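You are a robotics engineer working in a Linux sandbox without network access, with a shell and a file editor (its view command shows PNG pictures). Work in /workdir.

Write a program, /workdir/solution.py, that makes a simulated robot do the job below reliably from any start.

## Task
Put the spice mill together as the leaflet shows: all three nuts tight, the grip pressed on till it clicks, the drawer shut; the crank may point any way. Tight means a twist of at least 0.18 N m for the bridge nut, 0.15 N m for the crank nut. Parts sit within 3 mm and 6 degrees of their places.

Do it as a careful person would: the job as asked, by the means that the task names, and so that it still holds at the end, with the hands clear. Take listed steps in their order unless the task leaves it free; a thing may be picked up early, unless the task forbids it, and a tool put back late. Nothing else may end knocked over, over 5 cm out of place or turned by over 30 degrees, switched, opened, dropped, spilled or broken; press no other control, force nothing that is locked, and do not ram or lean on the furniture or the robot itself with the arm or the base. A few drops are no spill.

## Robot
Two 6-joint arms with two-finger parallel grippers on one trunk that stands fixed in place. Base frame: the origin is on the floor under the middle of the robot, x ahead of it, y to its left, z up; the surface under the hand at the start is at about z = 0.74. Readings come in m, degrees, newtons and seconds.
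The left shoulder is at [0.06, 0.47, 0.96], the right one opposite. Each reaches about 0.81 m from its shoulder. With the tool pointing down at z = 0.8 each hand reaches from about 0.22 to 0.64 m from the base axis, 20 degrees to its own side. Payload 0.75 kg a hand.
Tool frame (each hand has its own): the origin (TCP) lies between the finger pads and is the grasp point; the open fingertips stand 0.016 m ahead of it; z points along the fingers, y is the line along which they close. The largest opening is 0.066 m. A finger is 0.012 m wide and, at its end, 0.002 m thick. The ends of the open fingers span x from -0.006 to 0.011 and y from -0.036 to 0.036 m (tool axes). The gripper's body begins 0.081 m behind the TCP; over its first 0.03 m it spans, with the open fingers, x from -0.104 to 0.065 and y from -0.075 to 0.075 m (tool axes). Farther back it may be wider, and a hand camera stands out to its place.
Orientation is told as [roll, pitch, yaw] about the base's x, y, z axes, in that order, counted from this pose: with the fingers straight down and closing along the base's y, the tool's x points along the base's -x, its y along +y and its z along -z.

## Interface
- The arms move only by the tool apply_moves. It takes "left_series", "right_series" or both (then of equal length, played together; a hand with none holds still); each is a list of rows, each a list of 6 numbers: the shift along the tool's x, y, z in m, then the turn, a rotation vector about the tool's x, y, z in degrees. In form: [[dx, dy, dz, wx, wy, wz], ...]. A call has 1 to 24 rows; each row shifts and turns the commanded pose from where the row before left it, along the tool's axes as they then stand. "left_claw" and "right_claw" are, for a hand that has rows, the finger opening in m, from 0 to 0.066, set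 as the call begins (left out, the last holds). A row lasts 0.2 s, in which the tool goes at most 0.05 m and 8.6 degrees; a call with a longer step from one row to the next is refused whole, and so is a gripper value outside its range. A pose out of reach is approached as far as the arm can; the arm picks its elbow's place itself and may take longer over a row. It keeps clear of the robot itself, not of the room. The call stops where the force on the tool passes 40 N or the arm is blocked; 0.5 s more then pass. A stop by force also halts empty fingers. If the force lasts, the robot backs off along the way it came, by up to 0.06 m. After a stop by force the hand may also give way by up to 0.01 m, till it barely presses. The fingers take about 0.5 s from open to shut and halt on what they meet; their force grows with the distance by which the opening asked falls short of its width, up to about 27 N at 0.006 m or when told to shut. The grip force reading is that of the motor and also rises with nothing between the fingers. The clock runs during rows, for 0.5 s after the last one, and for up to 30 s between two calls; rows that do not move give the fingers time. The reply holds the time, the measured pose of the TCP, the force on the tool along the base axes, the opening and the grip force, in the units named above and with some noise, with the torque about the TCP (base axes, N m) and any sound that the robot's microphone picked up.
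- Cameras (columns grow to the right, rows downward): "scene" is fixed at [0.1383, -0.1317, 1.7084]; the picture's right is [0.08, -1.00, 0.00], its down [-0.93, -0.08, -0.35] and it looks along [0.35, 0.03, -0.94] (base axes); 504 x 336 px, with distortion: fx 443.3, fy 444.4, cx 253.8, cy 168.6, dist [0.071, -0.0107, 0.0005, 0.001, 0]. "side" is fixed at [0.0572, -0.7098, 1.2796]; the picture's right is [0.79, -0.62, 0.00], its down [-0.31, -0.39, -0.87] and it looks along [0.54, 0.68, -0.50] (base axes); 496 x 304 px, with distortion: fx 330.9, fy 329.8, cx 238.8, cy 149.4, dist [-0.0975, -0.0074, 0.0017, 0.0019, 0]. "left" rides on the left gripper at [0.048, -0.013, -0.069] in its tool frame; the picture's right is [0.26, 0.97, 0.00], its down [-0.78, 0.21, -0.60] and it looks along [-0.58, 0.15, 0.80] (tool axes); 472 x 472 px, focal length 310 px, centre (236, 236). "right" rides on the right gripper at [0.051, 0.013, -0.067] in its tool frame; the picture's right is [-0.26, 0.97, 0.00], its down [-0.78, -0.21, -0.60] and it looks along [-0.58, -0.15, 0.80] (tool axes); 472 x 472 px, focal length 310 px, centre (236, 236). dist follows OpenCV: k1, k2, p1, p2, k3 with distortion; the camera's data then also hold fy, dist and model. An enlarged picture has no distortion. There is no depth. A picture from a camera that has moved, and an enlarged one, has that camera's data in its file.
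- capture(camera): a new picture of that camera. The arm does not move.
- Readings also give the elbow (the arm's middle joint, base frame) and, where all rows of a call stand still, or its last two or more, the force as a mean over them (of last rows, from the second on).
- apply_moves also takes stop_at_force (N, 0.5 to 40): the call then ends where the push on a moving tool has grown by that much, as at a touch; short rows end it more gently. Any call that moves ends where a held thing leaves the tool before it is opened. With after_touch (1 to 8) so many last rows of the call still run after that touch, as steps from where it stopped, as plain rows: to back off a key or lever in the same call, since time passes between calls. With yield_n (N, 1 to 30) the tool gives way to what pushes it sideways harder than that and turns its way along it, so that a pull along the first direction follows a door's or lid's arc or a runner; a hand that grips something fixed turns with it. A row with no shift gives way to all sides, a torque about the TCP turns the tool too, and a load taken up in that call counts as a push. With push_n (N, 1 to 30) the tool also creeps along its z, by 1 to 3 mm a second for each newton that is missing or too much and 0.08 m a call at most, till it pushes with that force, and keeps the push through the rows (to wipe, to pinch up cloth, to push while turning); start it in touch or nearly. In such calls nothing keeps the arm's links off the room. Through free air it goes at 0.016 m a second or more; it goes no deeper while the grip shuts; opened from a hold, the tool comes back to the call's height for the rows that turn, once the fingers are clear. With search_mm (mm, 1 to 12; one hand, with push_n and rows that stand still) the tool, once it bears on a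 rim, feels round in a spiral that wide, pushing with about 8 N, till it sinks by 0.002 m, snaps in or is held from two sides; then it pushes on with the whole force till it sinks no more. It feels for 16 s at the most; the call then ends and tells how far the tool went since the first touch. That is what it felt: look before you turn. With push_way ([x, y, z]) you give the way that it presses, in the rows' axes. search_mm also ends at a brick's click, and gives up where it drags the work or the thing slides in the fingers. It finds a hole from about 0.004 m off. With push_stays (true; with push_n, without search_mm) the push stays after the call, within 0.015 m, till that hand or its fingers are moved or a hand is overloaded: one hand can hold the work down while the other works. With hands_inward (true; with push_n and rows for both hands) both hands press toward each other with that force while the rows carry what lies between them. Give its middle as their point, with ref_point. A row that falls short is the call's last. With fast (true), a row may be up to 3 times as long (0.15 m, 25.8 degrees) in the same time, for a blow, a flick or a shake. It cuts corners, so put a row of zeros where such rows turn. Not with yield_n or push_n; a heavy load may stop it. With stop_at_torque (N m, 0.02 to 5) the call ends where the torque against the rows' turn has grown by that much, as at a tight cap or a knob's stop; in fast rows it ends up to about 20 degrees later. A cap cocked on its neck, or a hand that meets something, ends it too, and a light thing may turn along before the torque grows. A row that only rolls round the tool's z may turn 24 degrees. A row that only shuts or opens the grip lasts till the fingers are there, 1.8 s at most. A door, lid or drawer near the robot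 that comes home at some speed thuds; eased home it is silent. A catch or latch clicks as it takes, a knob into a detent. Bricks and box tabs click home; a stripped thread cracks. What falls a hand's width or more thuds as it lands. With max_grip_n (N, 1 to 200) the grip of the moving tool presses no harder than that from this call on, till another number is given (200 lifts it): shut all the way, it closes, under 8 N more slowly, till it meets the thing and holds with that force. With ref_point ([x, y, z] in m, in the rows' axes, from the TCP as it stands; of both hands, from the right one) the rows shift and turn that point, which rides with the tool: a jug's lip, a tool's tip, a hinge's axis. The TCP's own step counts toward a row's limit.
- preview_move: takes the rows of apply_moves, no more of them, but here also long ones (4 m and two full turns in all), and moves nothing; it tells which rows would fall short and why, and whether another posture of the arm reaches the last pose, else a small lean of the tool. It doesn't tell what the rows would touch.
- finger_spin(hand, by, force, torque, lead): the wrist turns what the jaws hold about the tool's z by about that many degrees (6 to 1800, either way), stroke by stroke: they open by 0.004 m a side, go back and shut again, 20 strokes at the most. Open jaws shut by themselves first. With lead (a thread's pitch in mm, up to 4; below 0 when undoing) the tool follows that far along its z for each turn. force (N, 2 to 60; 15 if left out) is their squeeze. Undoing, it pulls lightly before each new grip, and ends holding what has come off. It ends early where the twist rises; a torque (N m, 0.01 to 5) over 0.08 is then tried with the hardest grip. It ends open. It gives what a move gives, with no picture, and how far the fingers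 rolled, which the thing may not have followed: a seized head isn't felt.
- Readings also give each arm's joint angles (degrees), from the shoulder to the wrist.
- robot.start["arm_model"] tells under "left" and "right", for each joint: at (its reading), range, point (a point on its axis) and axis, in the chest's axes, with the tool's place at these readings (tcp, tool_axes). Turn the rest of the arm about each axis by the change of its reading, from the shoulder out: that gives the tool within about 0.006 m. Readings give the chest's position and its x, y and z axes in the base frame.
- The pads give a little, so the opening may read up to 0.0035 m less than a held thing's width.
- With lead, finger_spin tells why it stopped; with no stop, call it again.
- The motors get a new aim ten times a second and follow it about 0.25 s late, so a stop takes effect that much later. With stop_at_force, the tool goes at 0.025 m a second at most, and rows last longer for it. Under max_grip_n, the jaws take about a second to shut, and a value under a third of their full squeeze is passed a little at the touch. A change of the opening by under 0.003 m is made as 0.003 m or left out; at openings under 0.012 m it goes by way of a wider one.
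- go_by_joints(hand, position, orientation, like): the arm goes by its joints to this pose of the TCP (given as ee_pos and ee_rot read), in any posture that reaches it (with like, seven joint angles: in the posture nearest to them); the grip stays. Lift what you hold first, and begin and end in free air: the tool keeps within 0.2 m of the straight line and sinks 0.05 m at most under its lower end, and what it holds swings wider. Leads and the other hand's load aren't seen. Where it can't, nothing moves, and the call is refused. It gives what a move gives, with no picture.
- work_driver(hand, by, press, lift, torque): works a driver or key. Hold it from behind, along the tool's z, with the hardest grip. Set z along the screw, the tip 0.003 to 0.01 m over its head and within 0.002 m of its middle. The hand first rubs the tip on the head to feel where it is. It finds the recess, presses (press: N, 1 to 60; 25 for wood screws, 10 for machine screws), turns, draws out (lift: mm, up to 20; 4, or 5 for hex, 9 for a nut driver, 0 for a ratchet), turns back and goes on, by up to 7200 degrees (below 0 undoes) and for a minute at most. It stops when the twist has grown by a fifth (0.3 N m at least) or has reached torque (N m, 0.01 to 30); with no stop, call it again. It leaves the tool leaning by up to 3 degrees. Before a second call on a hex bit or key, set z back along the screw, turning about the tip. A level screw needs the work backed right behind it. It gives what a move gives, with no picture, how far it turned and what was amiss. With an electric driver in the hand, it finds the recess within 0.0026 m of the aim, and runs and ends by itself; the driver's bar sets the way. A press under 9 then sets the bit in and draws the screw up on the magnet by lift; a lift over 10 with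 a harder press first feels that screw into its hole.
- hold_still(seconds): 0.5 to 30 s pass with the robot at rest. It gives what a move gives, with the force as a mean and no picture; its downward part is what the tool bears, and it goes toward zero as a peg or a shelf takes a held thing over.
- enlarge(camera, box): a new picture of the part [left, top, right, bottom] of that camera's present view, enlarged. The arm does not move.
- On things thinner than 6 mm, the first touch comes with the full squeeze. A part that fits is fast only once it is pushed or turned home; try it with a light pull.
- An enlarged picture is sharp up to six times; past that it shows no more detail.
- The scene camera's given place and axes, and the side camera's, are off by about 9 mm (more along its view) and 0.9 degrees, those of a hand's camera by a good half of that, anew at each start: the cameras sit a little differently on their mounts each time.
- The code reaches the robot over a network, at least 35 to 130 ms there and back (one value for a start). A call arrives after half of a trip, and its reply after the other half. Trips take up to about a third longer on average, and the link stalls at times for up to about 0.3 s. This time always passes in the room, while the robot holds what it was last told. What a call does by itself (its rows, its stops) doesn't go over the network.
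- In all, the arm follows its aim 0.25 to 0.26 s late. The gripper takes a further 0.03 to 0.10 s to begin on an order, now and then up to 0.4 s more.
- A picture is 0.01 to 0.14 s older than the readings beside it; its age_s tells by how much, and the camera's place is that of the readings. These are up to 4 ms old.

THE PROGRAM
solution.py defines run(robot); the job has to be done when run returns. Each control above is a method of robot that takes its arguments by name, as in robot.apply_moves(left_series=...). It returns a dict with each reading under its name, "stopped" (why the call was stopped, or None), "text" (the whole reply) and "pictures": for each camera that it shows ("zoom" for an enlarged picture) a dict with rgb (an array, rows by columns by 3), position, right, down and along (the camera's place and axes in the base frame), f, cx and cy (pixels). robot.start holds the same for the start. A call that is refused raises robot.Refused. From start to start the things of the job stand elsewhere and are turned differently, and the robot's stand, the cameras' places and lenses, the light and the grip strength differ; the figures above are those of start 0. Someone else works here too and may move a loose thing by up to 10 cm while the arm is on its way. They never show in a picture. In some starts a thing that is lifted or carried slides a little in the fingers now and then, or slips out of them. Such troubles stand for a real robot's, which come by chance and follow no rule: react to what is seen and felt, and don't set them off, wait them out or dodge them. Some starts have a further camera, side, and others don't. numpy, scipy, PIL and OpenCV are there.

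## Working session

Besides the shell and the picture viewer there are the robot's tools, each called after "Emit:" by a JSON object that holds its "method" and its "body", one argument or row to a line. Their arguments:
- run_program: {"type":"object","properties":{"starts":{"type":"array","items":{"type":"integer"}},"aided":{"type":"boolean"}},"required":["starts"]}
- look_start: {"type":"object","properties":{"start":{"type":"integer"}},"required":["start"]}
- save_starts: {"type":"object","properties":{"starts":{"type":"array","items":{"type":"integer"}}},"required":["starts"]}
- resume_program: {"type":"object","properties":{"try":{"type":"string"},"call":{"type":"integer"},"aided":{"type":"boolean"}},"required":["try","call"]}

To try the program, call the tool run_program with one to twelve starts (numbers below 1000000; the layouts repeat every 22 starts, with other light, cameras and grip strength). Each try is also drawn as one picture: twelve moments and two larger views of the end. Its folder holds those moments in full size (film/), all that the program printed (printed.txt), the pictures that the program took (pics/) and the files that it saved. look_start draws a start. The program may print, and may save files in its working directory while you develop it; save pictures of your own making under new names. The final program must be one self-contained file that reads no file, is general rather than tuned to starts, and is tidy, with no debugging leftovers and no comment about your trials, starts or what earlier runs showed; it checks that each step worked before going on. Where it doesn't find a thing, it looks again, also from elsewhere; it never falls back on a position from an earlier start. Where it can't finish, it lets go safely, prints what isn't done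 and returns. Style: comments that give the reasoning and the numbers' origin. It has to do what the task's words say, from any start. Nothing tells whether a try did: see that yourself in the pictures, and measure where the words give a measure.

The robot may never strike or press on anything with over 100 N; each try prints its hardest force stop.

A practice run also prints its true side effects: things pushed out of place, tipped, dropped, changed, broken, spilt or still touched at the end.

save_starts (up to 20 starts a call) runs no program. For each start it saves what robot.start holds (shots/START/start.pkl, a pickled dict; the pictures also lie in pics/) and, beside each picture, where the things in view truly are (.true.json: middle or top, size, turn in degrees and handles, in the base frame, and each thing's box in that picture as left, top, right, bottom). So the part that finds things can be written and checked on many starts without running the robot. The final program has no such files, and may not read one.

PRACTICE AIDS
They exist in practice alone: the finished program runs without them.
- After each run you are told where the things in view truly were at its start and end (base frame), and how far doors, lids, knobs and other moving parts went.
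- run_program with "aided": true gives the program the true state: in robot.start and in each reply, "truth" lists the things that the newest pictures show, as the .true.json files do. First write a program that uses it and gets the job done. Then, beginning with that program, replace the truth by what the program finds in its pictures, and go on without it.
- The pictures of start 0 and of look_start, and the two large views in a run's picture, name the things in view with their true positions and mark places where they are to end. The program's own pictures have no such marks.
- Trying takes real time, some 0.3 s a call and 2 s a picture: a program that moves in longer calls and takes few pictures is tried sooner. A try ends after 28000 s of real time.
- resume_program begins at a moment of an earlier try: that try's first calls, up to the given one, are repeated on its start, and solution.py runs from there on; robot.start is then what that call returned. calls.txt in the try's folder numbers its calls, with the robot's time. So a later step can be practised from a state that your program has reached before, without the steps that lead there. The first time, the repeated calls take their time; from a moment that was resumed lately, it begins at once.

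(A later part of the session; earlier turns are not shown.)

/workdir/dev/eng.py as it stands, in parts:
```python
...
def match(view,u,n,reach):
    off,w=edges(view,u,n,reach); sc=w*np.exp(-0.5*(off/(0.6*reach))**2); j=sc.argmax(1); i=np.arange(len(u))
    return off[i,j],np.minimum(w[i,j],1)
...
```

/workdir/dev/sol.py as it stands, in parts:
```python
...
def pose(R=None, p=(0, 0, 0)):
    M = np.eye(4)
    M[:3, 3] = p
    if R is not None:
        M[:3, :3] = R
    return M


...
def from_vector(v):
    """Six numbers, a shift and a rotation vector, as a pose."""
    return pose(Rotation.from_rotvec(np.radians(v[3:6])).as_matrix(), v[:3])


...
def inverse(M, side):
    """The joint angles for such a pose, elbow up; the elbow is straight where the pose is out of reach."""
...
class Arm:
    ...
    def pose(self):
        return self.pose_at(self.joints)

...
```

```bash
cd /workdir; grep -v "see .* mill" runs/044_start32/printed.txt | cut -c1-150 | head -100
```

```text
==== STEP 6 put the bridge on call 402 t 0
PLAN bridge right 1.5 1.3 [-46.36   0.    18.36] 45 [  0.    0.  109.5   0.    0.   90. ]
   see 407 bridge 0.81 n177 d [-0.4   0.11 -0.46  0.12 -0.07 -0.34]
   see 409 bridge 0.78 n210 d [-0.71 -0.1  -0.03  0.08 -0.22  0.14]
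before [ 0.42 -1.59 -0.92 -0.02  0.16 -0.16]
width 23.5 [ 0.52 -1.09 -1.19 -0.14  0.05 -0.2 ]
   see 425 bridge 0.91 n152 d [ 0.06 -0.36 -0.78 -0.1   0.24  0.83]
   see 425 bridge 0.91 n152 d [ 0.07 -0.36 -0.78 -0.1   0.24  0.83]
    sink [ 1.38 -0.62 10.74  0.02  0.12 -0.35] 0 [-3.3 -1.2 -1. ]
    sink [ 1.86 -1.09  3.06 -0.22 -0.13  0.34] 0 [ 1.4 -0.1  0.2]
    sink [ 0.37  0.73 -3.55 -0.38  0.42  0.73] 0 [-2.1 -2.2 -0.5]
   see 433 bridge 0.92 n153 d [-0.06  0.12 -0.01  0.02 -0.17  0.06]
   see 433 bridge 0.92 n153 d [-0.05  0.13 -0.01  0.02 -0.16  0.04]
    sink [-1.71  0.68 -8.67 -0.87  1.03  0.76] 0 [3.2 2.4 0. ]
  LEFT bridge 55.5 0.3 [-1.71  0.68  0.33 -0.87  1.03  0.76]
   see 435 bridge 0.92 n153 d [-0.04  0.02  0.    0.01  0.07  0.02]
   see 435 bridge 0.92 n153 d [-0.05  0.02  0.01  0.01  0.07  0.02]
  FOLLOWED [-2.15  1.13  0.44 -0.67  0.9   0.63]
    sink [-1.09  0.65 -1.96 -0.76  0.94  0.68] 0 [ 4.4  1.6 -0.5]
   see 438 bridge 0.90 n153 d [ 0.03 -0.05 -0.01 -0.02  0.03 -0.03]
   see 438 bridge 0.89 n153 d [ 0.03 -0.05 -0.01 -0.02  0.03 -0.03]
    sink [-1.19  0.21 -3.43 -0.69  1.18  0.86] 0 [ 4.6  2.7 -0.8]
  LEFT bridge 36 -0.9 [ 0.27  0.07 -0.89  0.08  0.19  0.12]
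   see 446 bridge 0.90 n145 d [ 0.   -0.12 -0.01 -0.05 -0.09  0.03]
   see 446 bridge 0.91 n145 d [ 0.   -0.11 -0.01 -0.05 -0.09  0.02]
  FOLLOWED [ 0.88  0.76 -0.24  0.13 -0.09  0.  ]
   see 448 bridge 0.90 n144 d [ 0.01  0.01 -0.01 -0.01  0.02 -0.01]
   see 448 bridge 0.89 n145 d [ 0.03  0.01 -0.02 -0.02  0.02 -0.03]
    sink [-1.17 -0.24 -1.12 -0.1   0.1   0.53] 0 [ 4.2  2.7 -2.3]
    sink [ 0.34  0.36 24.11  0.   -0.08 -0.01] 3.4 [ 2.5  0.2 -2.3]
    sink [ 0.89  0.46 24.52 -0.03 -0.34  0.09] 6.8 [ 1.4  0.3 -1.2]
    sink [ 1.25  0.58 26.83 -0.03 -0.42 -0.1 ] 12.1 [-3.9 -2.2 -1.7]
    wiggle [ 0.13  0.81 29.66  0.24 -0.62  0.2 ] 15.0 [-4.6 -2.  -0.5]
    wiggle [ 0.53 -0.49 33.58  0.2  -1.06  0.28] 18.9 [-4.9 -2.3 -1.7]
    wiggle [ 0.12 -1.17 33.61  0.22 -0.89 -0.07] 18.9 [-5.5 -2.3 -1. ]
  LEFT bridge 22 33.6 [ 0.12 -1.17 33.61  0.22 -0.89 -0.07]
   see 460 bridge 0.88 n149 d [ 0.24  0.13  0.62  0.82 -0.24 -0.27]
   see 460 bridge 0.88 n149 d [ 0.24  0.13  0.63  0.82 -0.24 -0.27]
    sink [-0.75  0.17  9.62  0.39 -0.11 -0.16] 3.0 [-4.5 -1.7  1.3]
    sink [-0.75  0.27  9.63  0.38 -0.17 -0.13] 6.0 [-2.5 -0.9  2.9]
    sink [-0.04  0.71  9.62  0.47 -0.32 -0.17] 9.0 [ 0.2 -0.8  2.9]
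    sink [-0.15  1.07  7.91  0.82  0.17 -0.19] 0 [-2.4 -4.   3.8]
    sink [ 0.11  0.12  6.54  0.19 -0.01 -0.02] 0 [-3.9 -2.1  4.9]
    sink [ 0.43  0.32  3.28  0.09 -0.07 -0.06] 0 [-0.5 -0.1  6.5]
    wiggle [-1.26 -0.85 22.7  -0.46  0.4  -0.01] -1.5 [-2.8 -2.2  5.1]
    wiggle [-0.53 -0.75 22.45 -0.58  0.19 -0.13] -1.7 [-4.3 -3.2  5.7]
    wiggle [ 0.33 -2.15 21.21 -0.74  0.39 -0.61] -2.9 [-6.2 -6.1  6. ]
  LEFT bridge 22 21.2 [ 0.33 -2.15 21.21 -0.74  0.39 -0.61]
   see 475 bridge 0.26 n164 d [ 1.09  0.6   6.57  9.46 -0.98 -1.38]
   see 475 bridge 0.90 n206 d [ 0.73  0.55 15.98 20.64 -0.5  -1.02]
Trying to put the bridge on: the bridge did not go into its place.
   see 484 bridge 0.88 n199 d [-0.07 -0.01 -0.04  0.02  0.21  0.09]
   see 484 bridge 0.89 n199 d [-0.07 -0.01 -0.04  0.02  0.22  0.09]
    sink [-1.01 -0.72  9.04 -0.43  0.44  0.31] 0 [-2.1 -1.6 -0.3]
    sink [ 1.62  3.49  7.13  1.03 -0.29  0.03] 0 [ 0.5  0.5 -1.2]
    sink [ 0.97 -0.57  3.99  0.07 -0.28  0.05] 0 [ 0.7  0.6 -0.7]
    sink [ 0.99 -0.35  1.04 -0.13 -0.25 -0.09] 0 [-2.  -3.5  5.2]
PLAN bridge right 0.0 0.3 [-3.08  0.   20.46] 20 [-190. -125.    0.    0.    0.    0.] right 1.7 2.1 [-21.09   0.    17.54] 52 [  0.    0.  109.5   0.
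CARRY bridge right 0.0 0.3 [ -3.08   0.    20.46   0.   160.     0.  ] [-190. -125.    0.    0.    0.    0.]
   see 494 bridge 0.91 n239 d [ 2.24  1.09 -0.29 -0.25 -1.32 -0.57]
   see 496 bridge 0.73 n254 d [-0.23 -0.44  0.46 -0.3  -1.24  0.14]
before [ 0.35  0.33  0.09 -0.19 -0.05 -0.03]
width 23.5 [-0.08  1.01 -0.15 -0.13 -0.09  0.38]
   see 509 bridge 0.98 n214 d [-1.3  -0.73  0.19  1.12  1.15  0.43]
   see 509 bridge 0.97 n214 d [-1.3  -0.73  0.19  1.12  1.15  0.43]
   see 514 bridge 0.80 n190 d [ 0.38 -1.23 -0.84 -5.32 -0.6   0.31]
   see 514 bridge 0.81 n199 d [ 1.37 -1.28 -0.91 -5.35 -0.39  0.22]
    sink [-1.35 -2.43  7.03 -0.95  0.79  0.12] 0 [ 1.7  1.9 -1. ]
    sink [ 0.88  1.38  6.9   0.53 -0.21  0.19] 3.9 [ 1.   0.8 -0.6]
    sink [ 0.88  1.54  5.74  0.99 -0.51  0.39] 0 [0.  0.9 0.1]
    sink [-1.04 -2.3   0.64 -0.07  0.18  0.  ] 0 [-1.5 -1.6 -0.4]
   see 523 bridge 0.82 n183 d [-0.74 -1.    0.07 -0.09  0.22 -0.45]
   see 525 bridge 0.77 n220 d [-0.36 -0.02  0.41 -0.01  0.32 -0.03]
before [ 0.35  0.11  0.4  -0.05  0.09 -0.12]
width 23.5 [ 0.37  0.11  0.2  -0.05  0.08 -0.22]
   see 536 bridge 0.75 n197 d [-0.28  0.14 -0.28  0.45  0.07  0.17]
   see 536 bridge 0.76 n199 d [-0.29  0.14 -0.27  0.45  0.07  0.17]
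    sink [ 2.07  0.04 -1.02 -0.4   0.23  0.73] 0 [-0.4  0.9 -0.3]
   see 543 bridge 0.86 n197 d [ 0.04 -0.06 -0.19 -0.12 -0.32 -0.06]
   see 543 bridge 0.86 n197 d [ 0.03 -0.06 -0.19 -0.12 -0.33 -0.06]
    sink [-0.8  -0.8  -9.81 -1.06  1.38  0.77] 0 [ 3.7  2.1 -1. ]
  LEFT bridge 55.5 -0.8 [-0.8  -0.8  -0.81 -1.06  1.38  0.77]
   see 545 bridge 0.87 n196 d [ 0.02 -0.02 -0.01 -0.01  0.1  -0.03]
   see 545 bridge 0.88 n196 d [ 0.02 -0.02 -0.01 -0.01  0.1  -0.03]
  FOLLOWED [-0.89 -0.71 -0.7  -0.92  1.33  0.58]
    sink [-2.01 -0.05 -5.09 -0.66  1.57  1.18] 0 [-0.9 -0.1 -1.7]
   see 548 bridge 0.88 n196 d [ 0.01 -0.01  0.    0.    0.04 -0.03]
   see 548 bridge 0.88 n196 d [ 0.01 -0.01  0.    0.    0.04 -0.04]
    sink [-0.23 -0.01 -3.32 -0.71  1.03  0.91] 0 [ 5.6  2.8 -0.4]
    sink [-0.09 -0.39  5.31 -0.25  0.03  0.18] 3.0 [ 1.8  0.9 -0.9]
    sink [-0.03 -0.36  5.31 -0.17 -0.25  0.29] 6.0 [4.5 1.9 0.3]
    sink [ 0.47 -0.27  5.29  0.05 -0.12 -0.04] 8.9 [4.9 1.4 4. ]
    wiggle [-0.26 -0.69 13.21  0.01 -0.56 -0.02] 16.9 [-5.3 -1.7 -2.2]
    wiggle [-0.09 -0.33 12.72 -0.11 -0.77  0.15] 16.4 [2.3 0.9 0. ]
    wiggle [ 1.28 -1.41 13.64 -0.19 -0.56 -0.26] 17.3 [-5.8 -2.1 -1.2]
  LEFT bridge 36 13.6 [ 1.28 -1.41 13.64 -0.19 -0.56 -0.26]
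   see 564 bridge 0.87 n198 d [-0.07  0.    0.02  0.   -0.2   0.07]
   see 564 bridge 0.88 n198 d [-0.07  0.    0.02  0.   -0.2   0.07]
    sink [-2.01 -0.07 -1.71 -0.01  0.09  0.28] 0 [ 1.5  1.1 -0.9]
    sink [ 0.57 -0.25  7.13  0.24 -0.37  0.32] 0 [ 1.4  0.4 -1.2]
```

```bash
cd /workdir; cat > dev/jt.py <<'E'
from sol import *
import re,sys
np.set_printoptions(precision=2,suppress=True,linewidth=220,formatter={'float':lambda v:f'{v:6.2f}'})
run,a,b=sys.argv[1],int(sys.argv[2]),int(sys.argv[3])
last={}
for l in open(f'/workdir/runs/{run}/moves.txt'):
    m=re.match(r'(\d+) \S+ apply (.) (\d+) \[(.*?)\] (\{.*?\}) -> (\[.*?\]) (\[.*?\]) F (\[.*?\])',l)
    if not m: continue
    side={'l':'left','r':'right'}[m[2]]
    M=pose(Rotation.from_euler('xyz',eval(m[7]),degrees=True).as_matrix()@np.diag([-1,1,-1]),np.array(eval(m[6]))*1e3)
    q=inverse(M,side); n=int(m[1])
    if side in last and a<=n<=b:
        row=np.array(m[4].split(),float); dq=inverse(last[side]@from_vector(row),side)-inverse(last[side],side)
        print(n,m[2],f'{m[3]:>2s}','cmd',dq[:5],'got',(q-inverse(last[side],side))[:5],'q23',q[1:3],f'dz {M[2,3]-last[side][2,3]:5.1f} cmd {(last[side]@from_vector(row))[2,3]-last[side][2,3]:5.1f}','F',m[8])
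    last[side]=M
E
python dev/jt.py 044_start32 428 476
```

```text
428 r  8 cmd [  0.65  14.32 -24.00  -1.57   6.41] got [  0.54  13.11 -24.11  -1.57   6.15] q23 [ 55.68  31.67] dz   1.8 cmd -12.9 F [-4.0, -3.1, -1.7]
429 r  3 cmd [  0.15   0.96  -0.26  -0.18   0.51] got [  0.04   1.53  -1.39  -0.32   0.99] q23 [ 57.21  30.28] dz -10.2 cmd -10.2 F [-3.3, -1.2, -1.0]
430 r  3 cmd [  0.05   0.61   0.60   0.29  -0.34] got [ -0.06   0.69   0.00   0.05  -0.11] q23 [ 57.91  30.29] dz  -7.7 cmd  -9.8 F [1.4, -0.1, 0.2]
431 r  1 cmd [  0.11   0.10   0.47   0.23  -0.20] got [  0.16   0.92  -0.61   0.11   0.34] q23 [ 58.82  29.68] dz  -6.6 cmd  -3.4 F [-2.1, -2.2, -0.5]
434 r  3 cmd [ -0.18  -0.30   1.00   0.25  -0.26] got [  0.10   0.18   1.35  -0.02  -0.54] q23 [ 59.00  31.03] dz -10.2 cmd  -2.1 F [3.2, 2.4, 0.0]
436 r  2 cmd [ -0.21  -0.02   1.44   0.55  -1.31] got [ -0.03  -0.00   1.53   0.39  -1.34] q23 [ 59.00  32.56] dz  -7.8 cmd  -6.6 F [4.4, 1.6, -0.5]
439 r  3 cmd [ -0.16  -0.40   1.34   0.31  -0.75] got [ -0.09   0.10   0.91   0.30  -0.37] q23 [ 59.10  33.47] dz  -6.0 cmd  -2.7 F [4.6, 2.7, -0.8]
440 r  1 cmd [ -0.05  -0.58   1.36   0.34  -1.38] got [ -0.09  -0.87   2.23   1.04  -1.80] q23 [ 58.23  35.70] dz  -0.6 cmd  -0.3 F [6.4, 2.6, 0.8]
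441 r  1 cmd [  0.07  -0.42   0.62  -0.43  -0.56] got [ -0.13  -0.02   0.80  -0.14  -0.38] q23 [ 58.21  36.49] dz  -4.9 cmd   0.1 F [5.6, 2.9, -1.9]
442 r  1 cmd [  0.19  -0.25   0.54  -0.02  -0.84] got [  0.04  -0.18   0.50  -0.32  -0.84] q23 [ 58.03  36.99] dz  -1.4 cmd  -0.1 F [6.0, 2.6, -1.9]
443 r  2 cmd [  0.16  -0.11   0.40   0.40  -0.31] got [  0.12  -0.10   0.55   0.25  -0.56] q23 [ 57.93  37.54] dz  -1.4 cmd  -0.1 F [5.8, 1.8, -2.0]
444 r  1 cmd [  0.06  -0.10   0.28   0.18  -0.10] got [ -0.00  -0.08   0.23   0.13  -0.20] q23 [ 57.85  37.77] dz  -0.1 cmd  -0.1 F [5.8, 2.4, -1.2]
445 r  1 cmd [  0.04  -0.05   0.15   0.20   0.06] got [  0.01  -0.04  -0.18   0.22   0.34] q23 [ 57.81  37.59] dz   1.9 cmd   0.0 F [-0.2, 0.6, -1.5]
449 r  3 cmd [  0.02   0.09   0.25  -0.14   0.04] got [  0.09  -0.03   0.98   0.11  -0.51] q23 [ 57.78  38.57] dz  -5.3 cmd  -3.0 F [4.2, 2.7, -2.3]
450 r  1 cmd [  0.02  -0.05   0.15   0.00  -0.49] got [ -0.01   0.01  -0.58  -0.14   0.19] q23 [ 57.78  37.99] dz   3.2 cmd  -0.0 F [4.8, 2.4, -1.6]
451 r  2 cmd [  0.02   0.11   0.20  -0.04  -0.29] got [  0.03   0.05   0.43   0.07  -0.37] q23 [ 57.83  38.42] dz  -2.9 cmd  -2.5 F [3.5, 1.1, -2.1]
452 r  3 cmd [ -0.01   0.15   0.27   0.11  -0.37] got [  0.02  -0.13   0.22   0.02  -0.36] q23 [ 57.70  38.64] dz   0.4 cmd  -3.0 F [2.5, 0.2, -2.3]
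453 r  2 cmd [  0.00   0.18   0.16   0.04  -0.10] got [  0.01   0.07  -0.23  -0.11   0.01] q23 [ 57.77  38.41] dz   0.4 cmd  -2.9 F [1.4, 0.3, -1.2]
454 r  2 cmd [  0.00   0.18   0.15   0.04  -0.10] got [  0.03  -0.19  -0.07  -0.15  -0.01] q23 [ 57.58  38.34] dz   2.3 cmd  -2.9 F [-3.9, -2.2, -1.7]
455 r 24 cmd [ -0.02  -0.23   0.40   0.02   0.12] got [ -0.00  -0.50   0.57   0.34  -0.05] q23 [ 57.07  38.90] dz   2.9 cmd   0.1 F [-4.6, -2.0, -0.5]
456 r 24 cmd [ -0.09  -0.10   0.19   0.08   0.10] got [ -0.08  -0.56   0.33  -0.17  -0.01] q23 [ 56.51  39.23] dz   3.9 cmd  -0.0 F [-4.9, -2.3, -1.7]
457 r 24 cmd [  0.05  -0.15   0.29   0.04  -0.13] got [ -0.03  -0.42   0.82   0.12  -0.41] q23 [ 56.10  40.05] dz   0.0 cmd   0.0 F [-5.5, -2.3, -1.0]
458 r  1 cmd [  0.07   0.37  -0.68  -0.03   0.45] got [  0.07   0.51  -0.95  -0.07   0.42] q23 [ 56.60  39.11] dz  -0.1 cmd  -0.1 F [-5.2, -2.0, -0.3]
461 r  4 cmd [  0.10   0.45  -0.73  -0.98   0.90] got [  0.10   0.49  -1.37  -0.84   1.29] q23 [ 57.09  37.74] dz   0.4 cmd  -3.3 F [-4.5, -1.7, 1.3]
462 r  2 cmd [  0.00   0.21   0.12   0.04  -0.10] got [  0.01  -0.01   0.02  -0.01  -0.04] q23 [ 57.08  37.76] dz   0.0 cmd  -3.0 F [-2.5, -0.9, 2.9]
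463 r  2 cmd [  0.00   0.21   0.12   0.04  -0.10] got [  0.01   0.14  -0.23   0.02  -0.10] q23 [ 57.22  37.53] dz   0.0 cmd  -3.0 F [0.2, -0.8, 2.9]
464 r  2 cmd [  0.00   0.21   0.11   0.04  -0.09] got [ -0.09   0.41  -0.32   0.51   0.23] q23 [ 57.63  37.21] dz  -1.6 cmd  -3.0 F [-2.4, -4.0, 3.8]
465 r  3 cmd [  0.09   0.16  -0.10  -0.86   0.06] got [  0.05   0.20  -0.42  -0.73   0.30] q23 [ 57.83  36.80] dz  -1.5 cmd  -3.2 F [-3.9, -2.1, 4.9]
466 r  3 cmd [  0.03   0.16   0.16  -0.11  -0.18] got [  0.04   0.23   0.14  -0.03  -0.34] q23 [ 58.06  36.93] dz  -3.3 cmd  -3.0 F [-0.5, -0.1, 6.5]
467 r  2 cmd [ -0.03   0.27   0.06   0.08   0.01] got [  0.04   0.02   0.56  -0.08  -0.45] q23 [ 58.07  37.49] dz  -3.7 cmd  -3.3 F [2.2, -1.2, 8.0]
468 r 24 cmd [ -0.00  -0.10   0.20   0.03  -0.07] got [ -0.01   0.02   0.09  -0.19   0.43] q23 [ 58.09  37.59] dz  -1.5 cmd   0.0 F [-2.8, -2.2, 5.1]
469 r 24 cmd [  0.03   0.18  -0.30  -0.01  -0.16] got [  0.04   0.05  -0.11  -0.21  -0.17] q23 [ 58.14  37.48] dz  -0.3 cmd  -0.0 F [-4.3, -3.2, 5.7]
470 r 24 cmd [  0.03   0.04  -0.03   0.07  -0.16] got [ -0.09  -0.06   0.29  -0.15  -0.24] q23 [ 58.08  37.76] dz  -1.3 cmd  -0.1 F [-6.2, -6.1, 6.0]
471 r  4 cmd [  0.01  -0.57  -1.57  -0.62   1.58] got [  0.23   0.27  -1.49  -0.43   1.42] q23 [ 58.35  36.27] dz   4.5 cmd  14.1 F [-2.9, -0.3, -0.4]
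472 r  4 cmd [ -0.24  -0.92  -0.76  -0.32   0.77] got [ -0.03   0.06  -0.85  -0.53   0.80] q23 [ 58.41  35.42] dz   3.0 cmd  14.0 F [-2.1, -0.1, -1.9]
473 r  1 cmd [ -0.19  -0.02   0.55   1.30  -0.93] got [ -0.13  -0.10  -0.13   0.44  -0.11] q23 [ 58.31  35.29] dz   3.1 cmd   0.3 F [-1.9, -1.0, -1.2]
476 r  4 cmd [  0.01  -0.36  -1.99  -0.60   1.73] got [ -0.03   0.02  -1.13   0.03   1.03] q23 [ 58.33  34.16] dz   6.3 cmd  14.1 F [1.7, 0.9, -2.2]
```

```bash
cd /workdir; grep -vE "see .* (mill|bridge)|survey|    sink" runs/044_start32/printed.txt | cut -c1-170 | sed -n '16,75p'
```

```text
  LEFT bridge 22 21.2 [ 0.33 -2.15 21.21 -0.74  0.39 -0.61]
Trying to put the bridge on: the bridge did not go into its place.
PLAN bridge right 0.0 0.3 [-3.08  0.   20.46] 20 [-190. -125.    0.    0.    0.    0.] right 1.7 2.1 [-21.09   0.    17.54] 52 [  0.    0.  109.5   0.    0.   90. ]
CARRY bridge right 0.0 0.3 [ -3.08   0.    20.46   0.   160.     0.  ] [-190. -125.    0.    0.    0.    0.]
before [ 0.35  0.33  0.09 -0.19 -0.05 -0.03]
width 23.5 [-0.08  1.01 -0.15 -0.13 -0.09  0.38]
before [ 0.35  0.11  0.4  -0.05  0.09 -0.12]
width 23.5 [ 0.37  0.11  0.2  -0.05  0.08 -0.22]
  LEFT bridge 55.5 -0.8 [-0.8  -0.8  -0.81 -1.06  1.38  0.77]
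  FOLLOWED [-0.89 -0.71 -0.7  -0.92  1.33  0.58]
    wiggle [-0.26 -0.69 13.21  0.01 -0.56 -0.02] 16.9 [-5.3 -1.7 -2.2]
    wiggle [-0.09 -0.33 12.72 -0.11 -0.77  0.15] 16.4 [2.3 0.9 0. ]
    wiggle [ 1.28 -1.41 13.64 -0.19 -0.56 -0.26] 17.3 [-5.8 -2.1 -1.2]
  LEFT bridge 36 13.6 [ 1.28 -1.41 13.64 -0.19 -0.56 -0.26]
    wiggle [-1.   -1.26  5.16  0.27  0.59 -0.18] 8.6 [1.5 0.5 4.3]
    wiggle [ 0.72  0.25  5.14  0.19  0.74 -0.42] 8.6 [0.8 0.3 5.6]
    wiggle [ 0.29 -0.2   5.02  0.38  0.67 -0.36] 8.5 [-0.7 -1.8  3.8]
  LEFT bridge 36 5.0 [ 0.29 -0.2   5.02  0.38  0.67 -0.36]
    wiggle [-2.69  0.32 11.08  0.06  0.23  0.74] 5.1 [-0.1  0.5 -1. ]
    wiggle [-0.81 -0.07 11.48  0.24 -0.13  0.48] 8.5 [-1.1 -1.1 -1.1]
    wiggle [ 1.01 -0.84 17.96  0.5  -0.57  0.08] 15.0 [-5.3 -1.6 -1. ]
    wiggle [ 1.77  0.1  20.83  0.59 -0.7  -0.03] 17.8 [-2.9 -0.8 -0.7]
  LEFT bridge 36 20.8 [ 1.77  0.1  20.83  0.59 -0.7  -0.03]
    wiggle [ 0.57 -0.19  6.78  0.4   0.57 -0.32] 8.3 [-3.3 -1.2  3.3]
    wiggle [-0.95 -0.39  6.92  0.17  0.4  -0.03] 8.5 [-4.6 -2.4  2. ]
    wiggle [ 0.3   0.27  6.91  0.26  0.27 -0.21] 8.5 [-4.7 -2.4  2.6]
  LEFT bridge 36 6.9 [ 0.3   0.27  6.91  0.26  0.27 -0.21]
    wiggle [-1.03  0.88  9.79  0.05  0.01 -0.16] 13.5 [-1.8 -1.1 -0.7]
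    wiggle [ 1.45  0.14 16.42  0.4  -0.44 -0.48] 20.1 [-5.5 -2.8 -0.6]
    wiggle [-0.33 -0.84 15.74  0.28 -0.59 -0.07] 19.5 [-4.8 -1.6 -0.7]
  LEFT bridge 36 15.7 [-0.33 -0.84 15.74  0.28 -0.59 -0.07]
Trying to put the bridge on: the bridge did not go into its place.
    wiggle [ 2.2  -2.6   6.1  -0.43 -0.02 -0.  ] 9.1 [-0.2  0.9  3.3]
    wiggle [ 0.55 -2.5  -0.15 -1.09  0.24 -0.02] 2.9 [-0.5 -0.3 -0.8]
  LEFT bridge 55.5 -0.1 [ 0.55 -2.5  -0.15 -1.09  0.24 -0.02]
  FOLLOWED [ 1.71 -2.42 -0.02 -0.8   0.07 -0.42]
    wiggle [-1.02 -0.27  4.98  0.69  0.17  0.06] 8.4 [-2.4 -1.6  3.2]
    wiggle [-0.03  0.33  4.87  0.6   0.3  -0.12] 8.3 [-4.1 -1.9  3.4]
    wiggle [-0.06  0.59  4.98  0.49  0.23 -0.01] 8.4 [-6.1 -3.4  2.4]
  LEFT bridge 36 5.0 [-0.06  0.59  4.98  0.49  0.23 -0.01]
    wiggle [-0.46  1.8  16.    0.23 -0.58 -0.01] 16.6 [-3.9 -1.5 -1. ]
    wiggle [-0.14 -0.17 14.1   0.03 -0.48  0.17] 14.7 [-3.7 -0.9 -1.6]
    wiggle [ 1.81 -1.81 16.45  0.12 -0.49  0.03] 17.0 [-4.1 -1.7 -0.5]
  LEFT bridge 36 16.5 [ 1.81 -1.81 16.45  0.12 -0.49  0.03]
    wiggle [ 0.58 -1.78  5.75 -0.71 -0.72  0.19] 3.5 [-1.9  0.   1.9]
    wiggle [ 0.92 -1.65  5.54 -0.37 -0.49 -0.16] 9.3 [-3.4 -1.5  2.1]
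    wiggle [ 0.69 -0.26  5.4  -0.31 -0.72  0.19] 9.2 [-0.1 -0.5  3.6]
  LEFT bridge 36 5.4 [ 0.69 -0.26  5.4  -0.31 -0.72  0.19]
    wiggle [-0.63 -0.46  5.13 -0.12  0.11  0.19] 9.1 [-3.9 -2.   2.9]
    wiggle [ 0.28  0.26  5.03  0.13  0.29 -0.26] 9.0 [-4.8 -2.7  4.9]
    wiggle [ 0.02  0.13  5.11  0.1   0.16 -0.03] 9.0 [-1.  -1.7  4.5]
  LEFT bridge 36 5.1 [ 0.02  0.13  5.11  0.1   0.16 -0.03]
    wiggle [-0.48  1.61 10.17  0.2  -0.46  0.1 ] 12.6 [-2.6 -1.9 -0.6]
    wiggle [-1.12  0.32 14.43  0.34 -0.96  0.46] 16.8 [-2.6 -1.   0.2]
    wiggle [ 1.54 -0.78 14.91  0.44 -0.94  0.03] 17.3 [ 1.1  0.5 -0.7]
  LEFT bridge 36 14.9 [ 1.54 -0.78 14.91  0.44 -0.94  0.03]
Trying to put the bridge on: the bridge did not go into its place.
inspect bridge 0.74 [-191.5    76.08    0.      0.      0.     40.19]
PLAN bridge right 2.1 2.1 [-21.09   0.    17.54] 52 [  0.    0.  109.5   0.    0.   90. ]
before [ 0.32  0.29 -1.    0.14 -0.02 -0.13]
```

```bash
cd /workdir; grep -vE "see .* (mill)|survey|    sink|wiggle" runs/044_start32/printed.txt | cut -c1-170 | awk '/inspect bridge 0.74/,0' | grep -vE "see .* bridge 0.[6-9]" | head -40
```

```text
inspect bridge 0.74 [-191.5    76.08    0.      0.      0.     40.19]
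PLAN bridge right 2.1 2.1 [-21.09   0.    17.54] 52 [  0.    0.  109.5   0.    0.   90. ]
before [ 0.32  0.29 -1.    0.14 -0.02 -0.13]
width 23.5 [-0.08  1.36 -0.69  0.37 -0.23 -0.03]
  LEFT bridge 55.5 -0.4 [-0.45  0.19 -0.45 -1.17  0.77  0.33]
  FOLLOWED [-0.87 -0.15 -0.78 -1.18  0.74  0.31]
  LEFT bridge 36 10.5 [ 0.44 -1.06 10.46 -0.21 -0.63  0.22]
  LEFT bridge 36 11.6 [ 0.81 -0.23 11.64  0.54 -0.64  0.38]
  LEFT bridge 36 -0.3 [-0.43  0.53 -0.32 -0.07  0.38  0.02]
  FOLLOWED [ 0.17  0.92  0.08  0.07  0.21 -0.12]
   ! 847 {'stopped': "stopped in row 23 (right hand): the force on the tool changed by as much as was asked; the commanded pose now lies on the row's line, as 
  LEFT bridge 22 -0.9 [-1.69 -0.94 -0.88 -1.05 -0.28 -0.21]
  FOLLOWED [-0.71  0.01 -0.36  0.43 -0.88  0.43]
  SEATED bridge 0.79 135 [-0.58 -0.98  0.48  0.45 -0.4   0.35]
CHECKPOINT 6 call 853 t 1287.4 wall 1126
END t 1296.2 calls 856 wall 1130
   TRUTH mill bridge [ -0.11  -1.41 115.  ] yaw -90.0 {}
==== STEP 6 put the bridge on call 857 t 1296.2
PLAN bridge right 1.0 1.1 [-47.09   0.    17.54] 52 [  0.    0.  109.5   0.    0.   90. ]
before [-0.11  0.69  0.28  0.08 -0.04 -0.6 ]
width 23.5 [-0.05  2.27  0.37  0.05 -0.21 -0.46]
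  LEFT bridge 55.5 -7.9 [ 1.3  -1.41 -7.91 -0.07  0.19 -0.11]
  FOLLOWED [ 2.09 -0.85 -7.42  0.01  0.02 -0.35]
  LEFT bridge 36 -4.7 [-1.04 -1.58 -4.72 -0.61  0.79 -0.09]
   see 906 bridge 0.28 n147 d [ 1.06  1.92  2.24  7.48 -0.53 -0.85]
  FOLLOWED [-0.05  0.16  8.18 16.62 -0.19 -0.3 ]
Trying to put the bridge on: the bridge did not go into its place.
PLAN bridge right 1.5 2.1 [-21.09   0.    17.54] 52 [  0.    0.  109.5   0.    0.   90. ]
before [-0.01  0.7   0.66  0.15  0.08  0.06]
width 23.5 [0.2  0.51 0.45 0.08 0.07 0.09]
  LEFT bridge 55.5 -5.2 [ 0.48  0.82 -5.18 -0.19  0.3   0.43]
  FOLLOWED [ 1.11  1.35 -3.39  0.02  0.06  0.16]
  LEFT bridge 36 16.8 [ 0.34 -0.77 16.8   0.14 -0.25  0.3 ]
  LEFT bridge 36 5.3 [-0.26  0.29  5.28 -0.21 -0.23 -0.01]
  LEFT bridge 36 4.9 [ 0.31 -0.88  4.86  0.44  0.86 -0.6 ]
  LEFT bridge 36 5.1 [-0.64 -0.84  5.05  0.31  0.36 -0.11]
  LEFT bridge 36 17.5 [-0.51  0.12 17.49  0.11 -0.24  0.96]
Trying to put the bridge on: the bridge did not go into its place.
  LEFT bridge 55.5 -0.1 [ 1.04  0.17 -0.05 -0.16  0.42  0.29]
  FOLLOWED [1.58 0.89 0.33 0.07 0.46 0.03]
```

```bash
cd /workdir; ls; wc -l src/*.py
```

```text
build.py
dev
m2.py
mont.py
pics
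runs
shots
show.sh
solution.py
src
src_041
src_043
src_ctx6
start0
    93 src/00_head.py
   136 src/10_shapes.py
   160 src/20_vision.py
   226 src/30_arm.py
   184 src/40_plan.py
   164 src/50_survey.py
   274 src/60_job.py
   267 src/70_handle.py
   233 src/75_clear.py
   296 src/80_steps.py
   299 src/90_job.py
  2332 total
```

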